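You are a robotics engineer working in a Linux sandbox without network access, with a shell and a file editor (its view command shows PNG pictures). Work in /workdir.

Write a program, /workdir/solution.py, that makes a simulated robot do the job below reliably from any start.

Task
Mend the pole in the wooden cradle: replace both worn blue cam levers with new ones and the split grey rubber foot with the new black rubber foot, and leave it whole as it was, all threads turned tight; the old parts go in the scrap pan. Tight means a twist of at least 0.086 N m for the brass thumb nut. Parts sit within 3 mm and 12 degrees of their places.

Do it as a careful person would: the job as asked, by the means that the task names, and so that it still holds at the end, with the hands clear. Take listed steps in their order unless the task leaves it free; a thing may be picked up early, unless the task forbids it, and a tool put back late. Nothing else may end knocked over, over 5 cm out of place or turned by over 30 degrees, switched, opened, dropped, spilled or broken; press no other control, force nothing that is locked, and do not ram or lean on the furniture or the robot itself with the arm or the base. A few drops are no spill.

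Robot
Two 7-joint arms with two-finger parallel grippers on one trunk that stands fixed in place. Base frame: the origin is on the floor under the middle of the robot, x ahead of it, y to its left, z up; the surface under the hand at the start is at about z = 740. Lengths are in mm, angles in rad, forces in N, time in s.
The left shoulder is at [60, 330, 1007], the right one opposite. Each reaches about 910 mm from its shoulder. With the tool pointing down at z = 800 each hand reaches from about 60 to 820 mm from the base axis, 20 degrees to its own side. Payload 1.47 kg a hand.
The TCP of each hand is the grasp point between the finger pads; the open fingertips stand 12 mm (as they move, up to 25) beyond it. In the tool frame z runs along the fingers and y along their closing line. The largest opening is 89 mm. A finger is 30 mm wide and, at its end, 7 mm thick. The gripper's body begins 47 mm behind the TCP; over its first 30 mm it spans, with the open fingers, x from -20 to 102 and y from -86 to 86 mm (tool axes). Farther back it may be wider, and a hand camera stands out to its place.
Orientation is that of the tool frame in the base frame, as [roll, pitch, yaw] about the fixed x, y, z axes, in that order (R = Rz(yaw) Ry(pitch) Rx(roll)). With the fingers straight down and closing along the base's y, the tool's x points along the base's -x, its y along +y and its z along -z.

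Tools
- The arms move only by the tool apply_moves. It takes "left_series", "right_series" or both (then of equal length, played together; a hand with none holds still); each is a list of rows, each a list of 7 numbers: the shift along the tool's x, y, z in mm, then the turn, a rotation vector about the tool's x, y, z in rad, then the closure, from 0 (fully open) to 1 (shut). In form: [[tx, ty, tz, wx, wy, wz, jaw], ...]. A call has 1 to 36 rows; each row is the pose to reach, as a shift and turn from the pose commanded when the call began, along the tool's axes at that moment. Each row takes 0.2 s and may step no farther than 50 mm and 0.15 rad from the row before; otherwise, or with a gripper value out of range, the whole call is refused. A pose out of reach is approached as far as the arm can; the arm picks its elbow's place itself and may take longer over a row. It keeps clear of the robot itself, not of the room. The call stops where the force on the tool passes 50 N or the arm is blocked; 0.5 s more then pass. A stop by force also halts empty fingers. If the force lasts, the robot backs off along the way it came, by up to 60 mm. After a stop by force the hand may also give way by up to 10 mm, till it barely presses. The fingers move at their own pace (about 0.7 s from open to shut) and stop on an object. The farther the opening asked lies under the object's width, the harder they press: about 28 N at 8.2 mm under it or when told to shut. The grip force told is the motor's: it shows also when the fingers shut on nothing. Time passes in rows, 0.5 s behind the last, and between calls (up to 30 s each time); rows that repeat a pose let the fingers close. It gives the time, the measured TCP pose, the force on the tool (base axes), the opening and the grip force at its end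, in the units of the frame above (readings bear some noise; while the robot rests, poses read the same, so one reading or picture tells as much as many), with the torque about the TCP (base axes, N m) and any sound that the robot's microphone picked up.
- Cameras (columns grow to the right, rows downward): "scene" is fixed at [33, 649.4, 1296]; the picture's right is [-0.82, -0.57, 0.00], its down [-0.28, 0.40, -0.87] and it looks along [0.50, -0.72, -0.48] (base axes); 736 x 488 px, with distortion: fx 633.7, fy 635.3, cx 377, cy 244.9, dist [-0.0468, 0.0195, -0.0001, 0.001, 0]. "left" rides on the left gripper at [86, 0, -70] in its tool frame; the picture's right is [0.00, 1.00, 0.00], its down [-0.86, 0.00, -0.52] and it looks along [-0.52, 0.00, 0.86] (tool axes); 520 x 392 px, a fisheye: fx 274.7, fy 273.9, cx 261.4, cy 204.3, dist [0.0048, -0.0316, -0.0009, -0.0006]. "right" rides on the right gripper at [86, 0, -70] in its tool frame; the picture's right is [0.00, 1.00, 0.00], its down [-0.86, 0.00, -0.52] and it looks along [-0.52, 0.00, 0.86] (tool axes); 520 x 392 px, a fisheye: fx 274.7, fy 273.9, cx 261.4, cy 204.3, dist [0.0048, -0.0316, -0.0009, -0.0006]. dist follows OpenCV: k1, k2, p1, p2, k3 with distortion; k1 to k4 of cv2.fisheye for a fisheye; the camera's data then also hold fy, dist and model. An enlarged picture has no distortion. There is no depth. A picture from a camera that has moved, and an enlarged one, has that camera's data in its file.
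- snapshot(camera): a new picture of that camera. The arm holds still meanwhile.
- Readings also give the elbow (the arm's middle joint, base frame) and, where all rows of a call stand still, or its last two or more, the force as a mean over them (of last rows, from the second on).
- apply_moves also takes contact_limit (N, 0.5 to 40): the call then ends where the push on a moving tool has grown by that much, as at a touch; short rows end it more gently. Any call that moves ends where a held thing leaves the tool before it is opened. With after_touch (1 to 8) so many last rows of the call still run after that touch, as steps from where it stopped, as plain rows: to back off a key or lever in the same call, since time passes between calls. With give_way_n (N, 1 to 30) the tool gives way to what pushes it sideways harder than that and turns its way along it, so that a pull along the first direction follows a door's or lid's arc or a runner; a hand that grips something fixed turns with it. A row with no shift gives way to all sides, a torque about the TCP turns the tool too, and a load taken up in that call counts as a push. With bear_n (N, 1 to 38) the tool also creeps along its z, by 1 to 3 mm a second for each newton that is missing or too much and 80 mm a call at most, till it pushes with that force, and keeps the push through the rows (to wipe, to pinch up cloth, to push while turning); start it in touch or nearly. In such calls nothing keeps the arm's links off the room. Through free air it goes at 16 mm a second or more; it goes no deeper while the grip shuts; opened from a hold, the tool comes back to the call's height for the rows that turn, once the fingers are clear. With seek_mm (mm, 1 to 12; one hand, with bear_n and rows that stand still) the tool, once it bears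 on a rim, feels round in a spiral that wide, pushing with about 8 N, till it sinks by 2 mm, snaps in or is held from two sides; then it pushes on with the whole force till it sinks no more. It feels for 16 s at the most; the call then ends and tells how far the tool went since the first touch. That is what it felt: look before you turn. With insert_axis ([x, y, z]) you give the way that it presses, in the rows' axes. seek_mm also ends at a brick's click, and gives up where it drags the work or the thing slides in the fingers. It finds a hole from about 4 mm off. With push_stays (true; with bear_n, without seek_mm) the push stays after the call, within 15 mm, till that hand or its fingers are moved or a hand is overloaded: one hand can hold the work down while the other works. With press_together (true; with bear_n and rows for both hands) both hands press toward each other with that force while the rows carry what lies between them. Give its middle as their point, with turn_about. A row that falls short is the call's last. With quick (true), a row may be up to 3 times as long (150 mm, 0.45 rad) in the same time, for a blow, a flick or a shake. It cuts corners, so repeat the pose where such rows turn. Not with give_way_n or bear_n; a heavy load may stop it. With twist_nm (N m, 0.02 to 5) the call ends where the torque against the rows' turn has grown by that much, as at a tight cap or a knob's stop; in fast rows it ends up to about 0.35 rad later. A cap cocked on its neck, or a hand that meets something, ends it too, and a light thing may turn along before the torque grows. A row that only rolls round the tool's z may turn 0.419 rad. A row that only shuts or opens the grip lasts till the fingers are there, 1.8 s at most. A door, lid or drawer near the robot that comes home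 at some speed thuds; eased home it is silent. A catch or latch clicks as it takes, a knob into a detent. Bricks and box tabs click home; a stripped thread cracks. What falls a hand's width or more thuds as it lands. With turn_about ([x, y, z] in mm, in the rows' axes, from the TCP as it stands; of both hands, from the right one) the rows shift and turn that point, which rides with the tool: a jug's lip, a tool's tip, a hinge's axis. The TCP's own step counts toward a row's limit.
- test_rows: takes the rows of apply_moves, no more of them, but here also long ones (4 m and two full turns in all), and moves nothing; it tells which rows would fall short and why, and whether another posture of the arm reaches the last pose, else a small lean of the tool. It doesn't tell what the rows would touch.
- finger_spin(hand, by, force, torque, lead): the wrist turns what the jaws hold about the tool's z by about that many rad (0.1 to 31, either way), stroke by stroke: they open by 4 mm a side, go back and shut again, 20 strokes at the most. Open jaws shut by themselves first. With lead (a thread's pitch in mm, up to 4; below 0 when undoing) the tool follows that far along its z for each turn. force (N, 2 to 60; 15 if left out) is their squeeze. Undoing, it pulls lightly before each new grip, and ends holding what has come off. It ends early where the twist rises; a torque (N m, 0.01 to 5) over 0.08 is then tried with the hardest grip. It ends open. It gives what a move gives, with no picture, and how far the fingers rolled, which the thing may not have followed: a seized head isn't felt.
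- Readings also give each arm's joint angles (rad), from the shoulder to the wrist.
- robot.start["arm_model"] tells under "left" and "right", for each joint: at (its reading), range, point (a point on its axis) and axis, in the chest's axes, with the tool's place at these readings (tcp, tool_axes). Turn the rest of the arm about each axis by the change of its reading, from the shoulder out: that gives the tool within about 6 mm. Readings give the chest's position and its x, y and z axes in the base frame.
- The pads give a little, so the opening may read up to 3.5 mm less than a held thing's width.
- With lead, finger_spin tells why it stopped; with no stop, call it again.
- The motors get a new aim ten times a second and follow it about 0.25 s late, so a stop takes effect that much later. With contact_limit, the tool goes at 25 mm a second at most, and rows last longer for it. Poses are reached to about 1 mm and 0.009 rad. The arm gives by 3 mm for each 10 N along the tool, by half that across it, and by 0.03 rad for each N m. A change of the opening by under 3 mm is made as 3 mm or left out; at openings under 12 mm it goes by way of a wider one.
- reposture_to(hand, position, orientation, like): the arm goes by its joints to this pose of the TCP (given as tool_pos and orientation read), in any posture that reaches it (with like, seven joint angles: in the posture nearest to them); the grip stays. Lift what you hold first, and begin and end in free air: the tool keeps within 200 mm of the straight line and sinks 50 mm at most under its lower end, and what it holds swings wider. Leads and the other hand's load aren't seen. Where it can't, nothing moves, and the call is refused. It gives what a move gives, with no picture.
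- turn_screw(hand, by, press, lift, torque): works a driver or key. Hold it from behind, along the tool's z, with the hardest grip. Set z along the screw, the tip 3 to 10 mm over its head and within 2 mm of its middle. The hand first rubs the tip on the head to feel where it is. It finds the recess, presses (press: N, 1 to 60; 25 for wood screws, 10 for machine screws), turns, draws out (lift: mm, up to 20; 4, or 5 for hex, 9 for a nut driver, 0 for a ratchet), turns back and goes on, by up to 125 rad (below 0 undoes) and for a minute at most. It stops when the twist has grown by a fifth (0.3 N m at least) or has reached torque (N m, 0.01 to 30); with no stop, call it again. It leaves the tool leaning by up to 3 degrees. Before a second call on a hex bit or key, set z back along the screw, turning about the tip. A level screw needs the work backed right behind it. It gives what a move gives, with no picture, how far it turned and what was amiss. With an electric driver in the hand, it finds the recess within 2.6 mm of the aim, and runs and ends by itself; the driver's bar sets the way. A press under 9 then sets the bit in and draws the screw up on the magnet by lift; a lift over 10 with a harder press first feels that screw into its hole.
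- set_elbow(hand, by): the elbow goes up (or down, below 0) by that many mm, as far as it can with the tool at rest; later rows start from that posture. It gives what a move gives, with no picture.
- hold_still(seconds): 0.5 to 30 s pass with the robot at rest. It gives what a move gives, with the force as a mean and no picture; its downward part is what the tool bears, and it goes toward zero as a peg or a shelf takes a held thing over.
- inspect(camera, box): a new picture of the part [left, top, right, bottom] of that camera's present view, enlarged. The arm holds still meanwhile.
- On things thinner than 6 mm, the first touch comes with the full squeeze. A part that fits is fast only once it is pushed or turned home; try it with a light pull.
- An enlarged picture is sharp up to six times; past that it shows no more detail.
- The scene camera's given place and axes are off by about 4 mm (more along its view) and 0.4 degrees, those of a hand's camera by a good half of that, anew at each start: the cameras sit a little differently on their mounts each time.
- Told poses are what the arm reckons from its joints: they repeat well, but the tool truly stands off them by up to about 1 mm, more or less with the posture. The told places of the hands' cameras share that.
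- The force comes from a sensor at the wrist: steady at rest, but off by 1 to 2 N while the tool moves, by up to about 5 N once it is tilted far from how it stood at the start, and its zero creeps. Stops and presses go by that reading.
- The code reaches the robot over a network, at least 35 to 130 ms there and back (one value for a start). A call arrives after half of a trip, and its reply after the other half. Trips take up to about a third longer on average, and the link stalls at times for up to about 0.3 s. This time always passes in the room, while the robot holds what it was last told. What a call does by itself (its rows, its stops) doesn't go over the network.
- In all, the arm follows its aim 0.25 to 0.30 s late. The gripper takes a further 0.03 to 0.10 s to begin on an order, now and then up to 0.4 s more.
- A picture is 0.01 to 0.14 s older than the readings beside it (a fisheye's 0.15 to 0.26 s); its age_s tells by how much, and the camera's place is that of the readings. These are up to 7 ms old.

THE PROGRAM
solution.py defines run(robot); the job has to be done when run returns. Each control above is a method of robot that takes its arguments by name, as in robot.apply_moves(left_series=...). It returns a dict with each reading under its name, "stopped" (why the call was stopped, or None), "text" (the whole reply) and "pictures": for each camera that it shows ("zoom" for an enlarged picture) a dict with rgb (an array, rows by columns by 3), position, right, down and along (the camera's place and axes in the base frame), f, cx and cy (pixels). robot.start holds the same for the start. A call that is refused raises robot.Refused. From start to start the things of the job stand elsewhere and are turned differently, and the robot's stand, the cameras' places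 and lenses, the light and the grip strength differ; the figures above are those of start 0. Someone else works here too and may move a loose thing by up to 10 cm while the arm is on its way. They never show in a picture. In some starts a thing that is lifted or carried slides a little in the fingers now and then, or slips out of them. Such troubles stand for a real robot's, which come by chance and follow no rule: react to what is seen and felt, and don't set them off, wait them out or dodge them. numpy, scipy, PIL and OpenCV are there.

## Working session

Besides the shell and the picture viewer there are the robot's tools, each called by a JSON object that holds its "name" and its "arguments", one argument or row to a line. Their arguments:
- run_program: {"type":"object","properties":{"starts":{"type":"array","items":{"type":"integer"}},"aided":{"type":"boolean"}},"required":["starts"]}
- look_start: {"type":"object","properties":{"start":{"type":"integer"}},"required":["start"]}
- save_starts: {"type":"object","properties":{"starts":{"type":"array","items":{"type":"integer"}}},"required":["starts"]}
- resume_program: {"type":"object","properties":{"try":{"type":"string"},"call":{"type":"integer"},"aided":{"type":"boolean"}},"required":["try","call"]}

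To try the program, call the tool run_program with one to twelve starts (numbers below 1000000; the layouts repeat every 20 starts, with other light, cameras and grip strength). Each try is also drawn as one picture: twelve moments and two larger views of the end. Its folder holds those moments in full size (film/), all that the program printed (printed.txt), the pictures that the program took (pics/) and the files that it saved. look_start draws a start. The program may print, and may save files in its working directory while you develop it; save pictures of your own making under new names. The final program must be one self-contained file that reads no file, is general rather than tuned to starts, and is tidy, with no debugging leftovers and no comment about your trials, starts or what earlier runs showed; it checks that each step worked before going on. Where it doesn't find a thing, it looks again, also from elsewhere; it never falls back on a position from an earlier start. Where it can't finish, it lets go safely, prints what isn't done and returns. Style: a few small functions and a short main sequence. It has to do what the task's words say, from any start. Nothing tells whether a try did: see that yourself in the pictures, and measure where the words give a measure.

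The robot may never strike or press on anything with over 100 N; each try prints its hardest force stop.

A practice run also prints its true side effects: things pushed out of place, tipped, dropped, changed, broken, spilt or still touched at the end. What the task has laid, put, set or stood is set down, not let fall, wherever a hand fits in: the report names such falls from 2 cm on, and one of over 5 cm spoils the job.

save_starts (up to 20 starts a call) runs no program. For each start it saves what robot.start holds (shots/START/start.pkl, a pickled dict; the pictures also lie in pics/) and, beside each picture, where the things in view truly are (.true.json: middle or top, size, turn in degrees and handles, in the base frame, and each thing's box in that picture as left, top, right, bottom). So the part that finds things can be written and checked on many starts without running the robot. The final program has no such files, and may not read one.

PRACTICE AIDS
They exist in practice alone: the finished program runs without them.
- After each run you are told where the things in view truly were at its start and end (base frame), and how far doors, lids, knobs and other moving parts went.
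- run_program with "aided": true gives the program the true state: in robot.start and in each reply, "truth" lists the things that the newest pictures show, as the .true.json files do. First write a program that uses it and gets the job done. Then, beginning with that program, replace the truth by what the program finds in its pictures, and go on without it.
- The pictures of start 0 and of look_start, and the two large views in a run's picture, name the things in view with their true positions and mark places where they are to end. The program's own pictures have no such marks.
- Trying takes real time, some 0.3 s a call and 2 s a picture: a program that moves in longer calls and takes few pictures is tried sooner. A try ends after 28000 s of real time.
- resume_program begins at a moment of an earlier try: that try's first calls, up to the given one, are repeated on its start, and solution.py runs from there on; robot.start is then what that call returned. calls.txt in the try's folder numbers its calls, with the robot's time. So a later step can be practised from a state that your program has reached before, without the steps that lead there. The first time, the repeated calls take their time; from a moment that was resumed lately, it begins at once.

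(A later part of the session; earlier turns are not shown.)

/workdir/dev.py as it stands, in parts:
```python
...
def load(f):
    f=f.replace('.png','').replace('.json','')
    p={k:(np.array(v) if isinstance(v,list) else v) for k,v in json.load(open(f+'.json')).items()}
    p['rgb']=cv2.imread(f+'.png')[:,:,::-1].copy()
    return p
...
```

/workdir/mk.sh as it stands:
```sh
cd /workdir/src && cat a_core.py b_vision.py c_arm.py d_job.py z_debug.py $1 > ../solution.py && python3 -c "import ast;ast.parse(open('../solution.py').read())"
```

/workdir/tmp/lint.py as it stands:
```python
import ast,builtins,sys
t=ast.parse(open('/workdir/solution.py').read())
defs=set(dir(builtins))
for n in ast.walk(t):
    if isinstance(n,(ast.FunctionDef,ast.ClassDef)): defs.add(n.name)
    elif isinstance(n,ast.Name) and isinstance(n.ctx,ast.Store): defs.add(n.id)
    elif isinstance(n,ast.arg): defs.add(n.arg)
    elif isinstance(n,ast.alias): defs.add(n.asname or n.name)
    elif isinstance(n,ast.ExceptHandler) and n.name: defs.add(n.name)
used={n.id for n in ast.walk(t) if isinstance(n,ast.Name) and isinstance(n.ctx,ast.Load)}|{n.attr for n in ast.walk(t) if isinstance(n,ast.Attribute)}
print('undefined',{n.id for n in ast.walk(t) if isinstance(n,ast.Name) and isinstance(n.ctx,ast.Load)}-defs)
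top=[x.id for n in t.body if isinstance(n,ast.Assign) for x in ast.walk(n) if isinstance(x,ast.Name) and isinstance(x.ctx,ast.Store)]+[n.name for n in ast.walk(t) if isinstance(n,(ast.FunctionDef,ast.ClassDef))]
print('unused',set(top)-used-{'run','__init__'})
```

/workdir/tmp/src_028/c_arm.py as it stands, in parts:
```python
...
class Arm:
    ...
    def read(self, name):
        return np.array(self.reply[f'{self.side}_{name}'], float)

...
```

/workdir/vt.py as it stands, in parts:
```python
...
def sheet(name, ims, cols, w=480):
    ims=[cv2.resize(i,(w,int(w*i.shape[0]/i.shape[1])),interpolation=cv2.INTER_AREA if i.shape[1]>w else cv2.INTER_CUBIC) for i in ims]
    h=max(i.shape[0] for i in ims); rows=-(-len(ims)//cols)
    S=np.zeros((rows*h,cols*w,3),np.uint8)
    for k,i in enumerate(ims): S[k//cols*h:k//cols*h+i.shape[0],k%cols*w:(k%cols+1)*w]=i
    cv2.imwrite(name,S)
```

{"name": "run_program", "arguments": {
  "starts": [100,101,102,103,104,105,106,107,108,109]
}}

```text
start 100: the program ran to its end; ended at 1469 s after 874 calls; force stops 0; side effects: none; picture: runs/028_start100/film.png
truly, at the start (base frame, mm): white cam lever middle [410.0, 228.0, 770.0], turned -90.0 degrees; white cam lever middle [410.0, 128.0, 770.0], turned -90.0 degrees; brass thumb nut middle [486.0, 20.0, 805.0], turned -90.0 degrees; brass thumb nut middle [486.0, -55.0, 805.0], turned -90.0 degrees; black rubber foot middle [408.0, -90.0, 767.0], turned -90.0 degrees; worn blue cam lever middle [488.0, 38.0, 799.0], turned -90.0 degrees; worn blue cam lever middle [488.0, -37.0, 799.0], turned -90.0 degrees; split grey rubber foot middle [508.0, -184.0, 787.0], turned 180.0 degrees; scrap pan middle [507.0, -390.0, 773.0], turned 86.0 degrees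; teal hire pole middle [500.0, 135.0, 793.0], turned -90.0 degrees; pole service board middle [458.0, 40.0, 769.0], turned -90.0 degrees
truly, at the end (base frame, mm): white cam lever middle [489.0, 37.0, 799.0], turned -92.0 degrees; white cam lever middle [489.0, -38.0, 799.0], turned -93.0 degrees; brass thumb nut middle [487.0, 19.0, 805.0], turned -55.0 degrees; brass thumb nut middle [487.0, -56.0, 805.0], turned -42.0 degrees; black rubber foot middle [508.0, -185.0, 787.0], turned 0.0 degrees; worn blue cam lever middle [494.0, -391.0, 768.0], turned 99.0 degrees; worn blue cam lever middle [477.0, -389.0, 768.0], turned 96.0 degrees; split grey rubber foot middle [532.0, -390.0, 769.0], turned 161.0 degrees; scrap pan middle [508.0, -392.0, 773.0], turned 85.0 degrees; green hiking shorts middle [529.0, -642.0, 773.0], its own corners (two of the hem, then the upper outer ends) [[482.0, -632.0, 741.0], [487.0, -749.0, 741.0], [596.0, -764.0, 745.0], [622.0, -615.0, 743.0]], the middle of its top edge [551.0, -719.0, 741.0], 19% lying open; teal hire pole middle [501.0, 134.0, 793.0], turned -90.0 degrees

start 101: the program ran to its end; ended at 1454 s after 875 calls; force stops 0; side effects: none; picture: runs/028_start101/film.png
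truly, at the start (base frame, mm): white cam lever middle [560.0, 428.0, 770.0], turned -90.0 degrees; white cam lever middle [560.0, 328.0, 770.0], turned -90.0 degrees; brass thumb nut middle [636.0, 220.0, 805.0], turned -90.0 degrees; brass thumb nut middle [636.0, 145.0, 805.0], turned -90.0 degrees; black rubber foot middle [558.0, 110.0, 767.0], turned -90.0 degrees; worn blue cam lever middle [638.0, 238.0, 799.0], turned -90.0 degrees; worn blue cam lever middle [638.0, 163.0, 799.0], turned -90.0 degrees; split grey rubber foot middle [658.0, 16.0, 787.0], turned 180.0 degrees; scrap pan middle [611.0, -141.0, 773.0], turned 7.0 degrees; pole service board middle [608.0, 240.0, 769.0], turned -90.0 degrees; teal hire pole middle [650.0, 335.0, 793.0], turned -90.0 degrees; pole leaflet middle [834.0, 326.0, 873.0], turned -88.0 degrees
truly, at the end (base frame, mm): white cam lever middle [638.0, 239.0, 799.0], turned -92.0 degrees; white cam lever middle [639.0, 164.0, 799.0], turned -93.0 degrees; brass thumb nut middle [636.0, 221.0, 805.0], turned -44.0 degrees; brass thumb nut middle [636.0, 146.0, 805.0], turned -50.0 degrees; black rubber foot middle [658.0, 17.0, 787.0], turned -180.0 degrees; worn blue cam lever middle [597.0, -138.0, 768.0], turned 96.0 degrees; worn blue cam lever middle [578.0, -139.0, 768.0], turned 92.0 degrees; split grey rubber foot middle [634.0, -140.0, 769.0], turned 161.0 degrees; scrap pan middle [611.0, -142.0, 773.0], turned 6.0 degrees; teal hire pole middle [651.0, 336.0, 793.0], turned -90.0 degrees; green hiking shorts middle [679.0, -442.0, 773.0], its own corners (two of the hem, then the upper outer ends) [[631.0, -432.0, 741.0], [637.0, -549.0, 741.0], [746.0, -564.0, 745.0], [772.0, -415.0, 743.0]], the middle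 of its top edge [701.0, -519.0, 741.0], 19% lying open

start 102: the program ran to its end; ended at 1492 s after 875 calls; force stops 0; side effects: none; picture: runs/028_start102/film.png
truly, at the start (base frame, mm): white cam lever middle [510.0, 328.0, 770.0], turned -90.0 degrees; white cam lever middle [510.0, 228.0, 770.0], turned -90.0 degrees; brass thumb nut middle [586.0, 120.0, 805.0], turned -90.0 degrees; brass thumb nut middle [586.0, 45.0, 805.0], turned -90.0 degrees; black rubber foot middle [508.0, 10.0, 767.0], turned -90.0 degrees; worn blue cam lever middle [588.0, 138.0, 799.0], turned -90.0 degrees; worn blue cam lever middle [588.0, 63.0, 799.0], turned -90.0 degrees; split grey rubber foot middle [608.0, -84.0, 787.0], turned 180.0 degrees; scrap pan middle [557.0, -313.0, 771.0], turned -25.0 degrees; teal hire pole middle [601.0, 235.0, 793.0], turned -90.0 degrees; pole service board middle [558.0, 140.0, 769.0], turned -90.0 degrees
truly, at the end (base frame, mm): white cam lever middle [588.0, 137.0, 799.0], turned -92.0 degrees; white cam lever middle [588.0, 62.0, 799.0], turned -93.0 degrees; brass thumb nut middle [586.0, 119.0, 805.0], turned -53.0 degrees; brass thumb nut middle [586.0, 44.0, 805.0], turned -59.0 degrees; black rubber foot middle [607.0, -85.0, 787.0], turned 0.0 degrees; worn blue cam lever middle [544.0, -318.0, 764.0], turned 106.0 degrees; worn blue cam lever middle [526.0, -320.0, 764.0], turned 97.0 degrees; split grey rubber foot middle [580.0, -311.0, 767.0], turned -157.0 degrees; scrap pan middle [558.0, -318.0, 770.0], turned -26.0 degrees; teal hire pole middle [600.0, 234.0, 793.0], turned -90.0 degrees; green hiking shorts middle [629.0, -543.0, 773.0], its own corners (two of the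 hem, then the upper outer ends) [[581.0, -533.0, 741.0], [587.0, -650.0, 741.0], [696.0, -664.0, 745.0], [722.0, -515.0, 743.0]], the middle of its top edge [650.0, -619.0, 741.0], 19% lying open

start 103: the program ran to its end; ended at 1540 s after 931 calls; force stops 0; side effects: none; picture: runs/028_start103/film.png
truly, at the start (base frame, mm): white cam lever middle [460.0, 228.0, 770.0], turned -90.0 degrees; white cam lever middle [460.0, 128.0, 770.0], turned -90.0 degrees; brass thumb nut middle [536.0, 20.0, 805.0], turned -90.0 degrees; brass thumb nut middle [536.0, -55.0, 805.0], turned -90.0 degrees; black rubber foot middle [458.0, -90.0, 767.0], turned -90.0 degrees; worn blue cam lever middle [538.0, 38.0, 799.0], turned -90.0 degrees; worn blue cam lever middle [538.0, -37.0, 799.0], turned -90.0 degrees; split grey rubber foot middle [558.0, -184.0, 787.0], turned 180.0 degrees; scrap pan middle [469.0, -354.0, 773.0], turned 8.0 degrees; teal hire pole middle [550.0, 135.0, 793.0], turned -90.0 degrees; pole service board middle [508.0, 40.0, 769.0], turned -90.0 degrees
truly, at the end (base frame, mm): white cam lever middle [539.0, 38.0, 799.0], turned -92.0 degrees; white cam lever middle [539.0, -37.0, 799.0], turned -93.0 degrees; brass thumb nut middle [537.0, 20.0, 805.0], turned 23.0 degrees; brass thumb nut middle [537.0, -55.0, 805.0], turned -50.0 degrees; black rubber foot middle [559.0, -184.0, 787.0], turned -180.0 degrees; worn blue cam lever middle [456.0, -355.0, 768.0], turned 96.0 degrees; worn blue cam lever middle [440.0, -354.0, 768.0], turned 96.0 degrees; split grey rubber foot middle [492.0, -355.0, 769.0], turned 161.0 degrees; scrap pan middle [470.0, -355.0, 773.0], turned 7.0 degrees; green hiking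 shorts middle [579.0, -642.0, 773.0], its own corners (two of the hem, then the upper outer ends) [[532.0, -632.0, 741.0], [537.0, -749.0, 741.0], [646.0, -764.0, 745.0], [672.0, -615.0, 743.0]], the middle of its top edge [601.0, -719.0, 741.0], 19% lying open; teal hire pole middle [551.0, 135.0, 793.0], turned -90.0 degrees

start 104: the program ran to its end; ended at 1495 s after 896 calls; force stops 0; side effects: none; picture: runs/028_start104/film.png
truly, at the start (base frame, mm): white cam lever middle [460.0, 328.0, 770.0], turned -90.0 degrees; white cam lever middle [460.0, 228.0, 770.0], turned -90.0 degrees; brass thumb nut middle [536.0, 120.0, 805.0], turned -90.0 degrees; brass thumb nut middle [536.0, 45.0, 805.0], turned -90.0 degrees; black rubber foot middle [458.0, 10.0, 767.0], turned -90.0 degrees; worn blue cam lever middle [538.0, 138.0, 799.0], turned -90.0 degrees; worn blue cam lever middle [538.0, 63.0, 799.0], turned -90.0 degrees; split grey rubber foot middle [558.0, -84.0, 787.0], turned 180.0 degrees; scrap pan middle [415.0, -254.0, 773.0], turned -4.0 degrees; teal hire pole middle [550.0, 235.0, 793.0], turned -90.0 degrees; pole service board middle [508.0, 140.0, 769.0], turned -90.0 degrees; pole leaflet middle [772.0, 94.0, 873.0], turned -89.0 degrees
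truly, at the end (base frame, mm): white cam lever middle [538.0, 138.0, 799.0], turned -92.0 degrees; white cam lever middle [538.0, 63.0, 799.0], turned -93.0 degrees; brass thumb nut middle [536.0, 120.0, 805.0], turned -50.0 degrees; brass thumb nut middle [536.0, 45.0, 805.0], turned -53.0 degrees; black rubber foot middle [557.0, -84.0, 787.0], turned -180.0 degrees; worn blue cam lever middle [399.0, -259.0, 768.0], turned 97.0 degrees; worn blue cam lever middle [384.0, -259.0, 768.0], turned 98.0 degrees; split grey rubber foot middle [438.0, -255.0, 769.0], turned 161.0 degrees; scrap pan middle [414.0, -257.0, 773.0], turned -4.0 degrees; teal hire pole middle [550.0, 235.0, 793.0], turned -90.0 degrees; green hiking shorts middle [579.0, -542.0, 773.0], its own corners (two of the hem, then the upper outer ends) [[531.0, -532.0, 741.0], [537.0, -649.0, 741.0], [646.0, -664.0, 745.0], [672.0, -515.0, 743.0]], the middle of its top edge [601.0, -619.0, 741.0], 19% lying open

start 105: the program ran to its end; ended at 1459 s after 878 calls; force stops 0; side effects: none; picture: runs/028_start105/film.png
truly, at the start (base frame, mm): white cam lever middle [460.0, 378.0, 770.0], turned -90.0 degrees; white cam lever middle [460.0, 278.0, 770.0], turned -90.0 degrees; brass thumb nut middle [536.0, 170.0, 805.0], turned -90.0 degrees; brass thumb nut middle [536.0, 95.0, 805.0], turned -90.0 degrees; black rubber foot middle [458.0, 60.0, 767.0], turned -90.0 degrees; worn blue cam lever middle [538.0, 188.0, 799.0], turned -90.0 degrees; worn blue cam lever middle [538.0, 113.0, 799.0], turned -90.0 degrees; split grey rubber foot middle [558.0, -34.0, 787.0], turned 180.0 degrees; scrap pan middle [501.0, -152.0, 773.0], turned 84.0 degrees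; teal hire pole middle [551.0, 285.0, 793.0], turned -90.0 degrees; pole service board middle [508.0, 190.0, 769.0], turned -90.0 degrees; pole leaflet middle [829.0, 179.0, 873.0], turned -71.0 degrees
truly, at the end (base frame, mm): white cam lever middle [538.0, 188.0, 799.0], turned -92.0 degrees; white cam lever middle [538.0, 113.0, 799.0], turned -93.0 degrees; brass thumb nut middle [536.0, 170.0, 805.0], turned -53.0 degrees; brass thumb nut middle [536.0, 95.0, 805.0], turned -49.0 degrees; black rubber foot middle [557.0, -34.0, 787.0], turned 180.0 degrees; worn blue cam lever middle [489.0, -157.0, 768.0], turned 97.0 degrees; worn blue cam lever middle [474.0, -157.0, 768.0], turned 96.0 degrees; split grey rubber foot middle [529.0, -154.0, 769.0], turned 161.0 degrees; scrap pan middle [504.0, -155.0, 773.0], turned 84.0 degrees; teal hire pole middle [551.0, 285.0, 793.0], turned -90.0 degrees; green hiking shorts middle [579.0, -493.0, 773.0], its own corners (two of the hem, then the upper outer ends) [[531.0, -483.0, 741.0], [537.0, -600.0, 741.0], [646.0, -614.0, 745.0], [672.0, -465.0, 743.0]], the middle of its top edge [600.0, -569.0, 741.0], 19% lying open; pole service board middle [508.0, 190.0, 769.0], turned -90.0 degrees

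start 106: the program ran to its end; ended at 1596 s after 925 calls; force stops 0; side effects: none; picture: runs/028_start106/film.png
truly, at the start (base frame, mm): white cam lever middle [360.0, 328.0, 770.0], turned -90.0 degrees; white cam lever middle [360.0, 228.0, 770.0], turned -90.0 degrees; brass thumb nut middle [436.0, 120.0, 805.0], turned -90.0 degrees; brass thumb nut middle [436.0, 45.0, 805.0], turned -90.0 degrees; black rubber foot middle [358.0, 10.0, 767.0], turned -90.0 degrees; worn blue cam lever middle [438.0, 138.0, 799.0], turned -90.0 degrees; worn blue cam lever middle [438.0, 63.0, 799.0], turned -90.0 degrees; split grey rubber foot middle [458.0, -84.0, 787.0], turned 180.0 degrees; scrap pan middle [289.0, -175.0, 770.0], turned -75.0 degrees; teal hire pole middle [451.0, 235.0, 793.0], turned -90.0 degrees; pole service board middle [408.0, 140.0, 769.0], turned -90.0 degrees
truly, at the end (base frame, mm): white cam lever middle [438.0, 138.0, 799.0], turned -92.0 degrees; white cam lever middle [439.0, 63.0, 799.0], turned -93.0 degrees; brass thumb nut middle [437.0, 120.0, 805.0], turned -54.0 degrees; brass thumb nut middle [437.0, 45.0, 805.0], turned -54.0 degrees; black rubber foot middle [458.0, -84.0, 787.0], turned -180.0 degrees; worn blue cam lever middle [269.0, -172.0, 759.0], turned 90.0 degrees; worn blue cam lever middle [257.0, -171.0, 756.0], turned 97.0 degrees; split grey rubber foot middle [283.0, -166.0, 764.0], turned -20.0 degrees; scrap pan middle [299.0, -176.0, 773.0], turned -76.0 degrees; green hiking shorts middle [479.0, -543.0, 773.0], its own corners (two of the hem, then the upper outer ends) [[431.0, -533.0, 741.0], [437.0, -650.0, 741.0], [546.0, -664.0, 745.0], [572.0, -515.0, 743.0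]], the middle of its top edge [500.0, -619.0, 741.0], 19% lying open; teal hire pole middle [451.0, 235.0, 793.0], turned -90.0 degrees; pole service board middle [408.0, 140.0, 769.0], turned -90.0 degrees

start 107: the program ran to its end; ended at 2115 s after 1203 calls; force stops 1, the hardest at 55 N; side effects: none; picture: runs/028_start107/film.png
truly, at the start (base frame, mm): white cam lever middle [410.0, 378.0, 770.0], turned -90.0 degrees; white cam lever middle [410.0, 278.0, 770.0], turned -90.0 degrees; brass thumb nut middle [486.0, 170.0, 805.0], turned -90.0 degrees; brass thumb nut middle [486.0, 95.0, 805.0], turned -90.0 degrees; black rubber foot middle [408.0, 60.0, 767.0], turned -90.0 degrees; worn blue cam lever middle [488.0, 188.0, 799.0], turned -90.0 degrees; worn blue cam lever middle [488.0, 113.0, 799.0], turned -90.0 degrees; split grey rubber foot middle [508.0, -34.0, 787.0], turned 180.0 degrees; scrap pan middle [344.0, -126.0, 771.0], turned 95.0 degrees; teal hire pole middle [500.0, 285.0, 793.0], turned -90.0 degrees; pole service board middle [458.0, 190.0, 769.0], turned -90.0 degrees; pole leaflet middle [711.0, 237.0, 873.0], turned -99.0 degrees
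truly, at the end (base frame, mm): white cam lever middle [488.0, 190.0, 799.0], turned -92.0 degrees; black rubber foot middle [430.0, -72.0, 773.0], turned -75.0 degrees; worn blue cam lever middle [317.0, -127.0, 758.0], turned 86.0 degrees; worn blue cam lever middle [306.0, -128.0, 755.0], turned 100.0 degrees; split grey rubber foot middle [333.0, -118.0, 764.0], turned -20.0 degrees; scrap pan middle [349.0, -127.0, 773.0], turned 98.0 degrees; teal hire pole middle [501.0, 287.0, 793.0], turned -90.0 degrees; green hiking shorts middle [529.0, -492.0, 773.0], its own corners (two of the hem, then the upper outer ends) [[481.0, -482.0, 741.0], [487.0, -599.0, 741.0], [596.0, -614.0, 745.0], [622.0, -465.0, 743.0]], the middle of its top edge [551.0, -569.0, 741.0], 19% lying open; pole service board middle [458.0, 191.0, 769.0], turned -90.0 degrees
Not done: changing the foot (the new foot is nowhere to be seen).

start 108: the program ran to its end; ended at 1495 s after 876 calls; force stops 0; side effects: none; picture: runs/028_start108/film.png
truly, at the start (base frame, mm): white cam lever middle [510.0, 378.0, 770.0], turned -90.0 degrees; white cam lever middle [510.0, 278.0, 770.0], turned -90.0 degrees; brass thumb nut middle [586.0, 170.0, 805.0], turned -90.0 degrees; brass thumb nut middle [586.0, 95.0, 805.0], turned -90.0 degrees; black rubber foot middle [508.0, 60.0, 767.0], turned -90.0 degrees; worn blue cam lever middle [588.0, 188.0, 799.0], turned -90.0 degrees; worn blue cam lever middle [588.0, 113.0, 799.0], turned -90.0 degrees; split grey rubber foot middle [608.0, -34.0, 787.0], turned 180.0 degrees; scrap pan middle [486.0, -157.0, 773.0], turned -41.0 degrees; teal hire pole middle [600.0, 285.0, 793.0], turned -90.0 degrees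; pole service board middle [558.0, 190.0, 769.0], turned -90.0 degrees
truly, at the end (base frame, mm): white cam lever middle [588.0, 187.0, 799.0], turned -92.0 degrees; white cam lever middle [589.0, 112.0, 799.0], turned -93.0 degrees; brass thumb nut middle [586.0, 169.0, 805.0], turned -43.0 degrees; brass thumb nut middle [586.0, 94.0, 805.0], turned -50.0 degrees; black rubber foot middle [608.0, -35.0, 787.0], turned -180.0 degrees; worn blue cam lever middle [473.0, -158.0, 768.0], turned 96.0 degrees; worn blue cam lever middle [458.0, -158.0, 768.0], turned 96.0 degrees; split grey rubber foot middle [512.0, -159.0, 769.0], turned 161.0 degrees; scrap pan middle [488.0, -159.0, 773.0], turned -41.0 degrees; teal hire pole middle [600.0, 284.0, 793.0], turned -90.0 degrees; green hiking shorts middle [629.0, -492.0, 773.0], its own corners (two of the hem, then the upper outer ends) [[581.0, -482.0, 741.0], [587.0, -599.0, 741.0], [696.0, -614.0, 745.0], [722.0, -465.0, 743.0]], the middle of its top edge [651.0, -569.0, 741.0], 19% lying open; pole service board middle [558.0, 190.0, 769.0], turned -90.0 degrees

start 109: the program ran to its end; ended at 1459 s after 866 calls; force stops 0; side effects: none; picture: runs/028_start109/film.png
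truly, at the start (base frame, mm): white cam lever middle [360.0, 278.0, 770.0], turned -90.0 degrees; white cam lever middle [360.0, 178.0, 770.0], turned -90.0 degrees; brass thumb nut middle [436.0, 70.0, 805.0], turned -90.0 degrees; brass thumb nut middle [436.0, -5.0, 805.0], turned -90.0 degrees; black rubber foot middle [358.0, -40.0, 767.0], turned -90.0 degrees; worn blue cam lever middle [438.0, 88.0, 799.0], turned -90.0 degrees; worn blue cam lever middle [438.0, 13.0, 799.0], turned -90.0 degrees; split grey rubber foot middle [458.0, -134.0, 787.0], turned 180.0 degrees; scrap pan middle [298.0, -232.0, 772.0], turned -121.0 degrees; teal hire pole middle [450.0, 185.0, 793.0], turned -90.0 degrees; pole service board middle [408.0, 90.0, 769.0], turned -90.0 degrees; pole leaflet middle [765.0, 154.0, 873.0], turned -99.0 degrees
truly, at the end (base frame, mm): white cam lever middle [439.0, 87.0, 799.0], turned -92.0 degrees; white cam lever middle [439.0, 12.0, 799.0], turned -93.0 degrees; brass thumb nut middle [437.0, 69.0, 805.0], turned -53.0 degrees; brass thumb nut middle [437.0, -6.0, 805.0], turned -50.0 degrees; black rubber foot middle [459.0, -135.0, 787.0], turned -180.0 degrees; worn blue cam lever middle [268.0, -224.0, 758.0], turned 82.0 degrees; worn blue cam lever middle [257.0, -227.0, 756.0], turned 95.0 degrees; split grey rubber foot middle [284.0, -220.0, 764.0], turned -25.0 degrees; scrap pan middle [300.0, -231.0, 773.0], turned -122.0 degrees; green hiking shorts middle [479.0, -592.0, 773.0], its own corners (two of the hem, then the upper outer ends) [[432.0, -582.0, 741.0], [437.0, -699.0, 741.0], [546.0, -714.0, 745.0], [572.0, -565.0, 743.0]], the middle of its top edge [501.0, -669.0, 741.0], 19% lying open; teal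 hire pole middle [451.0, 184.0, 793.0], turned -90.0 degrees
```

View /workdir/runs/028_start107/film.png

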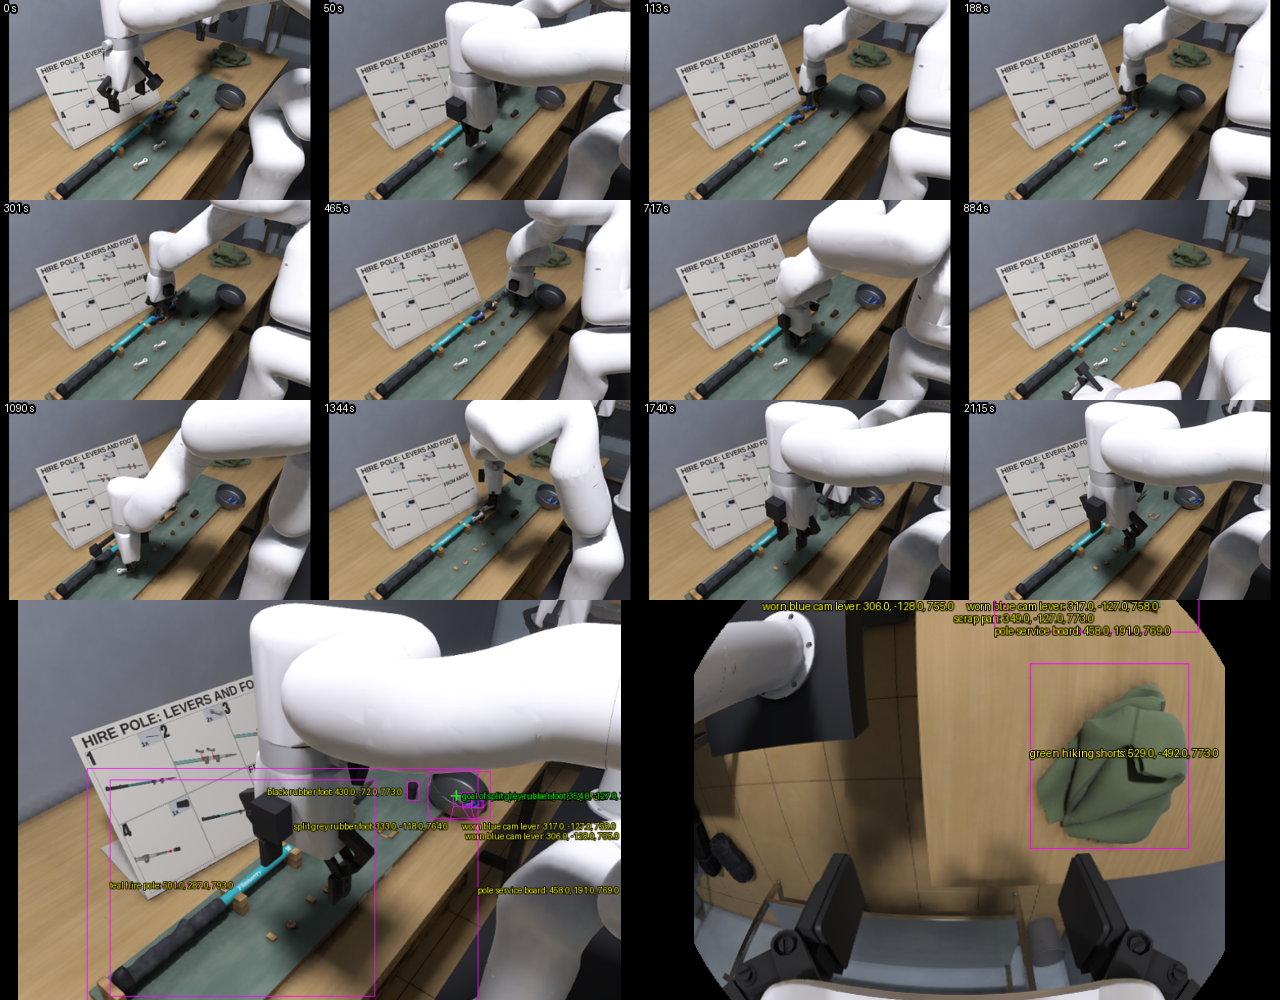

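```bash
cd /workdir; ls runs/028_start107 runs/028_start107/film; ls runs/028_start107/pics | wc -l; ls runs/028_start107/pics | tail -130 | grep png | tr '\n' ' '; echo; awk '$1>=780 && ($4=="inspect"||$4=="snapshot"||$4=="reposture_to"){printf "%s:%s:%s ",$1,$2,substr($4,1,4)}' runs/028_start107/calls.txt
```

```text
runs/028_start107:
calls.txt
film
film.png
pics
printed.txt
solution.py

runs/028_start107/film:
00_0s.png
01_50s.png
02_113s.png
03_188s.png
04_301s.png
05_465s.png
06_717s.png
07_884s.png
08_1090s.png
09_1344s.png
10_1740s.png
11_2115s.png
496
516_zoom.png 518_left.png 521_zoom.png 523_zoom.png 525_zoom.png 535_zoom.png 576_zoom.png 579_zoom.png 581_zoom.png 584_zoom.png 586_zoom.png 588_zoom.png 591_zoom.png 593_zoom.png 595_zoom.png 597_left.png 600_zoom.png 602_zoom.png 604_zoom.png 614_zoom.png 653_zoom.png 655_zoom.png 657_zoom.png 661_zoom.png 663_zoom.png 665_zoom.png 668_zoom.png 670_zoom.png 672_zoom.png 681_zoom.png 683_zoom.png 685_zoom.png 688_zoom.png 690_zoom.png 692_zoom.png 702_zoom.png 722_zoom.png 724_zoom.png 726_zoom.png 755_zoom.png 757_zoom.png 759_zoom.png 826_zoom.png 828_zoom.png 830_zoom.png 834_zoom.png 836_zoom.png 838_zoom.png 842_zoom.png 844_zoom.png 846_zoom.png 855_zoom.png 875_zoom.png 877_zoom.png 879_zoom.png 908_zoom.png 910_zoom.png 912_zoom.png 979_zoom.png 981_zoom.png 983_zoom.png 988_right.png 992_zoom.png 994_zoom.png 996_zoom.png 
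781:1417.8:insp 783:1420.2:insp 792:1441.5:insp 812:1463.0:insp 814:1465.1:insp 816:1467.3:insp 844:1544.4:insp 846:1546.6:insp 848:1548.8:insp 914:1633.7:insp 916:1635.9:insp 918:1638.1:insp 921:1644.5:repo 923:1647.5:snap 926:1651.8:insp 928:1654.0:insp 930:1656.2:insp 932:1663.6:repo 956:1703.5:repo 964:1720.1:snap 967:1724.8:insp 969:1727.2:insp 971:1729.4:insp 990:1778.0:repo 993:1782.5:snap 1000:1795.8:insp 1002:1798.0:insp 1004:1800.1:insp 1007:1803.4:insp 1009:1805.6:insp 1011:1807.8:insp 1014:1811.4:insp 1016:1813.6:insp 1018:1815.8:insp 1020:1822.0:snap 1022:1824.1:snap 1025:1828.3:insp 1027:1830.5:insp 1029:1832.7:insp 1031:1840.0:repo 1033:1843.3:snap 1035:1848.2:repo 1038:1854.7:insp 1040:1856.8:insp 1042:1859.0:insp 1045:1863.2:insp 1047:1865.4:insp 1049:1867.6:insp 1051:1871.8:snap 1053:1875.7:snap 1056:1880.1:insp 1058:1882.3:insp 1060:1884.5:insp 1063:1888.5:insp 1065:1890.7:insp 1067:1892.9:insp 1070:1898.0:insp 1072:1900.2:insp 1074:1902.4:insp 1076:1907.7:snap 1078:1912.0:repo 1080:1915.8:snap 1082:1919.8:snap 1084:1925.0:repo 1086:1928.3:snap 1088:1932.3:snap 1091:1936.8:insp 1093:1939.0:insp 1095:1941.2:insp 1097:1947.6:repo 1099:1950.2:snap 1102:1954.5:insp 1104:1956.7:insp 1106:1958.9:insp 1108:1965.8:repo 1111:1972.7:insp 1113:1975.1:insp 1115:1977.3:insp 1117:1985.2:repo 1120:1990.0:insp 1122:1992.2:insp 1124:1994.4:insp 1126:2000.3:snap 1129:2004.7:insp 1131:2007.0:insp 1133:2009.2:insp 1136:2013.2:insp 1138:2015.4:insp 1140:2017.6:insp 1143:2021.8:insp 1145:2024.0:insp 1147:2026.2:insp 1149:2032.3:snap 1151:2036.9:repo 1154:2043.6:insp 1156:2045.8:insp 1158:2048.0:insp 1160:2055.6:repo 1162:2057.6:snap 1165:2062.1:insp 1167:2064.4:insp 1169:2066.6:insp 1172:2071.1:insp 1174:2073.3:insp 1176:2075.5:insp 1178:2079.7:snap 1181:2084.2:insp 1183:2086.4:insp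 1185:2088.6:insp 1188:2092.6:insp 1190:2094.8:insp 1192:2097.0:insp 1195:2101.2:insp 1197:2103.4:insp 1199:2105.6:insp 1201:2111.8:snap 1203:2115.3:repo 
```

```bash
cd /workdir && cat vt.py; ls runs/028_start107/pics | grep png | sort -n | awk -F_ '$1>=975' | tr '\n' ' '; cat runs/028_start107/pics/1064_*.json 2>/dev/null | head -30; awk '$1>=918 && $1<=1002{printf "%s:%s:%s ",$1,$2,substr($4,1,4)}' runs/028_start107/calls.txt
```

```text
import sys, pickle
def log(*a): print(*[np.round(x,2) if isinstance(x,(float,np.ndarray,np.floating)) else x for x in a])
exec(open("src/a_core.py").read()); exec(open('src/b_vision.py').read())
from ld import *
np.set_printoptions(precision=2, suppress=True, linewidth=150)
BOARDS={0:(458,40),1:(608,240),2:(558,140),3:(508,40),4:(508,140),5:(508,190),6:(408,140),7:(458,190),8:(558,190),9:(408,90),10:(508,140),11:(408,190),12:(558,90),13:(458,140),14:(558,40),15:(508,40),16:(458,40),17:(508,190),18:(458,90),19:(458,240)}
def studs(s): b=np.array([*BOARDS[s%20],811.]); return [b+[28,-95,0],b+[28,-20,0]]
def views(run):
    out=[]
    for d in pickle.load(open(f'runs/{run}/views.pkl','rb')):
        pic=dict(d['pic']); pic['rgb']=cv2.imdecode(d['jpg'],1)[:,:,::-1]
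        v=View(pic,d['tool'],d['mount']); v.pos=d['pos']; v.mount=d['mount']; v.side=d['side']; out.append(v)
    return out
def sheet(name, ims, cols, w=480):
    ims=[cv2.resize(i,(w,int(w*i.shape[0]/i.shape[1])),interpolation=cv2.INTER_AREA if i.shape[1]>w else cv2.INTER_CUBIC) for i in ims]
    h=max(i.shape[0] for i in ims); rows=-(-len(ims)//cols)
    S=np.zeros((rows*h,cols*w,3),np.uint8)
    for k,i in enumerate(ims): S[k//cols*h:k//cols*h+i.shape[0],k%cols*w:(k%cols+1)*w]=i
    cv2.imwrite(name,S)
979_zoom.png 981_zoom.png 983_zoom.png 988_right.png 992_zoom.png 994_zoom.png 996_zoom.png 1030_right.png 1033_zoom.png 1035_zoom.png 1037_zoom.png 1060_right.png 1067_zoom.png 1069_zoom.png 1071_zoom.png 1074_zoom.png 1076_zoom.png 1078_zoom.png 1081_zoom.png 1083_zoom.png 1085_zoom.png 1087_right.png 1089_right.png 1092_zoom.png 1094_zoom.png 1097_zoom.png 1101_left.png 1106_zoom.png 1108_zoom.png 1110_zoom.png 1113_zoom.png 1115_zoom.png 1117_zoom.png 1119_right.png 1121_right.png 1124_zoom.png 1126_zoom.png 1128_zoom.png 1131_zoom.png 1133_zoom.png 1135_zoom.png 1138_zoom.png 1140_zoom.png 1142_zoom.png 1144_right.png 1148_left.png 1150_left.png 1154_right.png 1157_right.png 1160_zoom.png 1162_zoom.png 1164_zoom.png 1168_left.png 1171_zoom.png 1173_zoom.png 1175_zoom.png 1180_zoom.png 1182_zoom.png 1184_zoom.png 1189_zoom.png 1191_zoom.png 1193_zoom.png 1195_left.png 1198_zoom.png 1200_zoom.png 1202_zoom.png 1205_zoom.png 1207_zoom.png 1209_zoom.png 1212_zoom.png 1214_zoom.png 1216_zoom.png 1218_left.png 1224_zoom.png 1226_zoom.png 1228_zoom.png 1232_left.png 1235_zoom.png 1237_zoom.png 1239_zoom.png 1242_zoom.png 1244_zoom.png 1246_zoom.png 1248_left.png 1251_zoom.png 1253_zoom.png 1255_zoom.png 1258_zoom.png 1260_zoom.png 1262_zoom.png 1265_zoom.png 1267_zoom.png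 1269_zoom.png 1271_left.png 918:1638.1:insp 919:1639.2:appl 920:1642.5:appl 921:1644.5:repo 922:1647.4:appl 923:1647.5:snap 924:1650.0:appl 925:1651.7:appl 926:1651.8:insp 927:1653.9:appl 928:1654.0:insp 929:1656.1:appl 930:1656.2:insp 931:1662.2:appl 932:1663.6:repo 933:1666.5:appl 934:1669.5:appl 935:1672.0:appl 936:1673.5:appl 937:1677.3:appl 938:1680.4:appl 939:1682.7:appl 940:1684.0:appl 941:1685.0:appl 942:1686.2:appl 943:1687.3:appl 944:1688.4:appl 945:1689.5:appl 946:1690.5:appl 947:1691.6:appl 948:1692.7:appl 949:1693.8:appl 950:1694.8:appl 951:1695.9:appl 952:1697.0:appl 953:1698.2:appl 954:1699.7:appl 955:1702.6:appl 956:1703.5:repo 957:1705.0:appl 958:1707.0:appl 959:1710.5:appl 960:1714.6:appl 961:1716.1:appl 962:1717.7:appl 963:1720.0:appl 964:1720.1:snap 965:1723.0:appl 966:1724.7:appl 967:1724.8:insp 968:1727.0:appl 969:1727.2:insp 970:1729.2:appl 971:1729.4:insp 972:1735.7:appl 973:1739.7:appl 974:1742.2:appl 975:1743.5:appl 976:1746.2:appl 977:1749.0:appl 978:1752.1:appl 979:1754.6:appl 980:1756.0:appl 981:1757.5:appl 982:1759.6:appl 983:1762.7:appl 984:1765.0:appl 985:1768.5:appl 986:1771.3:appl 987:1772.6:appl 988:1774.1:appl 989:1777.2:appl 990:1778.0:repo 991:1779.3:appl 992:1782.4:appl 993:1782.5:snap 994:1785.6:appl 995:1789.6:appl 996:1790.8:appl 997:1792.3:appl 998:1794.0:appl 999:1795.7:appl 1000:1795.8:insp 1001:1797.8:appl 1002:1798.0:insp 
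```

```bash
cd /workdir && python3 - <<'EOF'
exec(open('vt.py').read())
import json
ids=['1030_right','1033_zoom','1035_zoom','1037_zoom','1060_right','1067_zoom','1069_zoom','1071_zoom','1074_zoom','1076_zoom','1078_zoom','1081_zoom','1083_zoom','1085_zoom','1087_right','1089_right']
ims=[]
for i in ids:
    im=cv2.imread(f'runs/028_start107/pics/{i}.png'); im=cv2.resize(im,(400,int(400*im.shape[0]/im.shape[1]))); cv2.putText(im,i,(4,18),0,0.6,(0,255,255),1); ims.append(im)
sheet('tmp/s107.png',ims,4,330)
print(json.load(open('runs/028_start107/pics/1067_zoom.json')))
EOF
```

```text
{'position': [426.9, -1.4, 936.4], 'right': [0.3878, 0.9217, 0.003], 'down': [0.7879, -0.3331, 0.518], 'along': [0.4785, -0.1986, -0.8554], 'f': 844.4, 'cx': 259.6, 'cy': 276.5, 'age_s': 0.185}
```

View /workdir/tmp/s107.png

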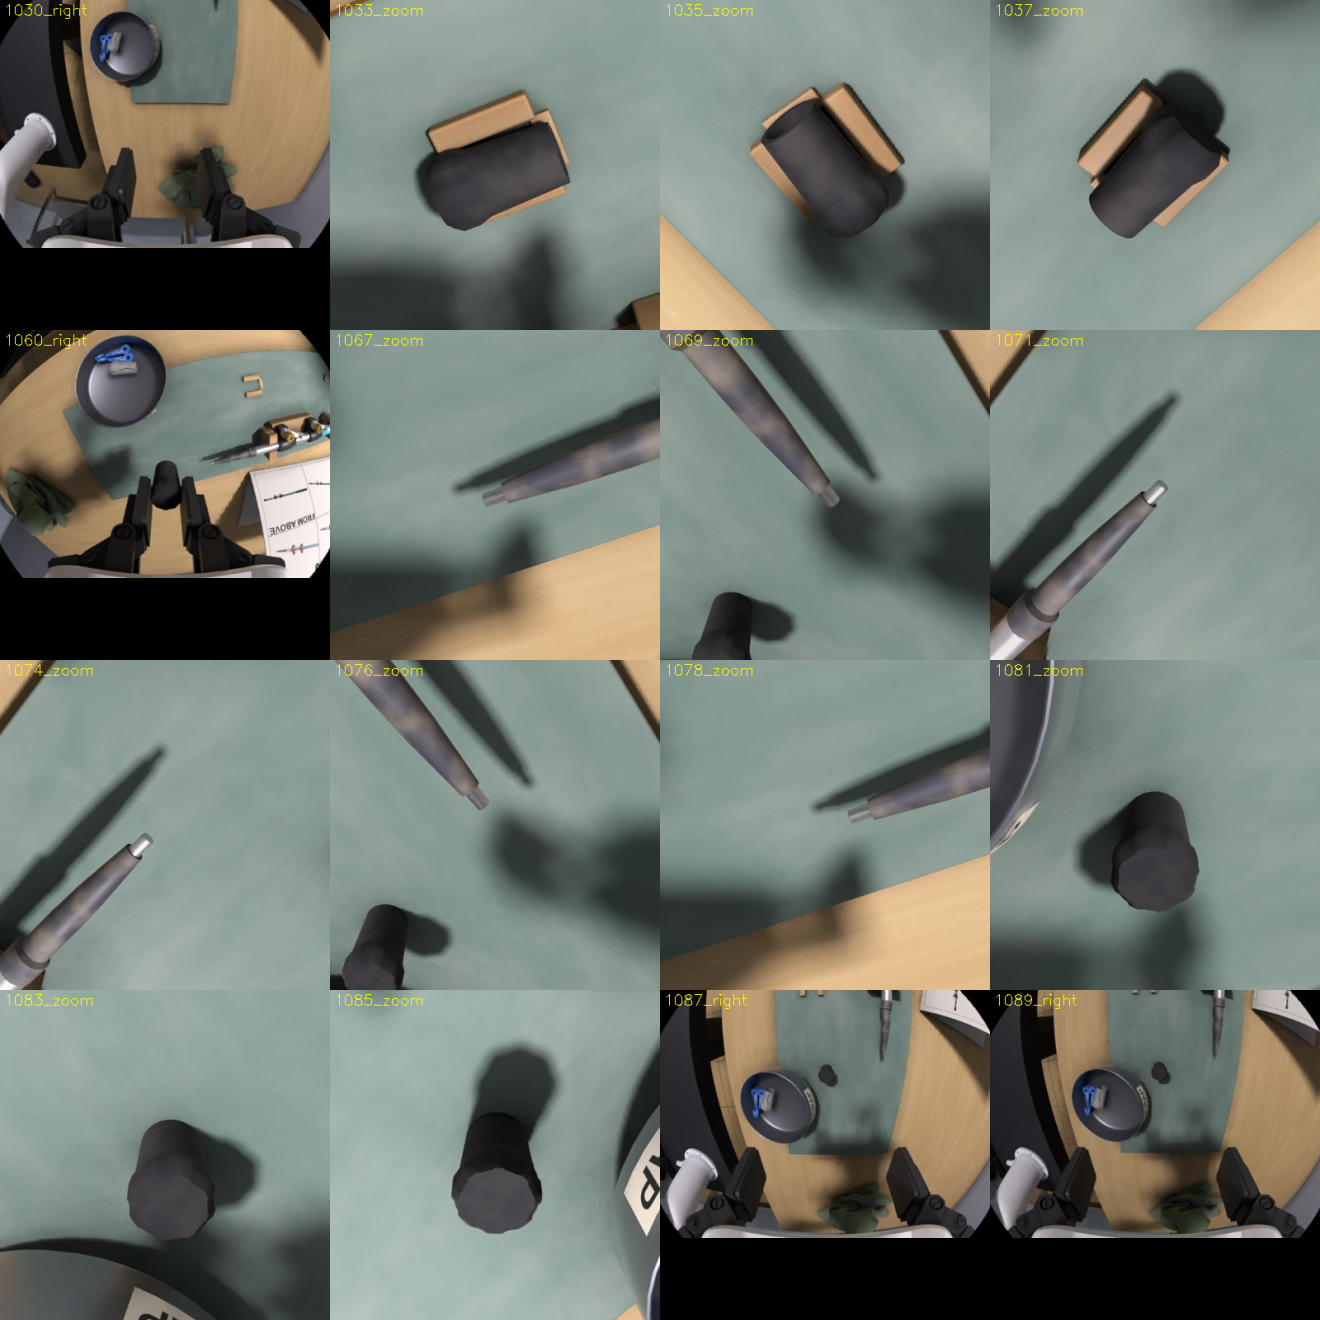

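```bash
cd /workdir && sh mk.sh && python3 tmp/lint.py && awk '$1>=380 && $1<=640 && ($4=="inspect"||$4=="snapshot"||$4=="reposture_to"){printf "%s:%d:%s ",$1,$2,substr($4,1,2)}' runs/028_start107/calls.txt; echo; ls runs/028_start107/pics | grep png | sort -n | awk -F_ '$1>=400 && $1<700' | tr '\n' ' '
```

```text
undefined set()
unused set()
380:762:in 382:765:in 384:773:sn 394:793:in 396:795:in 398:798:in 400:806:sn 414:842:in 416:845:in 418:847:in 420:854:sn 435:891:in 437:893:in 439:895:in 450:927:in 452:929:in 454:932:in 457:937:in 459:939:in 461:941:in 463:950:sn 466:957:in 468:959:in 470:961:in 479:987:in 520:1031:in 522:1033:in 524:1035:in 527:1040:in 529:1042:in 531:1045:in 534:1048:in 536:1051:in 538:1053:in 540:1060:sn 543:1067:in 545:1069:in 547:1071:in 556:1097:in 595:1139:in 597:1141:in 599:1144:in 602:1148:in 604:1150:in 606:1153:in 609:1156:in 611:1158:in 613:1160:in 622:1178:in 624:1180:in 626:1182:in 629:1185:in 631:1188:in 633:1190:in 
406_zoom.png 408_zoom.png 410_zoom.png 413_zoom.png 415_zoom.png 417_zoom.png 419_left.png 429_zoom.png 431_zoom.png 433_zoom.png 435_left.png 445_zoom.png 448_zoom.png 450_zoom.png 452_left.png 467_zoom.png 469_zoom.png 471_zoom.png 473_left.png 489_zoom.png 491_zoom.png 493_zoom.png 504_zoom.png 506_zoom.png 509_zoom.png 512_zoom.png 514_zoom.png 516_zoom.png 518_left.png 521_zoom.png 523_zoom.png 525_zoom.png 535_zoom.png 576_zoom.png 579_zoom.png 581_zoom.png 584_zoom.png 586_zoom.png 588_zoom.png 591_zoom.png 593_zoom.png 595_zoom.png 597_left.png 600_zoom.png 602_zoom.png 604_zoom.png 614_zoom.png 653_zoom.png 655_zoom.png 657_zoom.png 661_zoom.png 663_zoom.png 665_zoom.png 668_zoom.png 670_zoom.png 672_zoom.png 681_zoom.png 683_zoom.png 685_zoom.png 688_zoom.png 690_zoom.png 692_zoom.png 
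```

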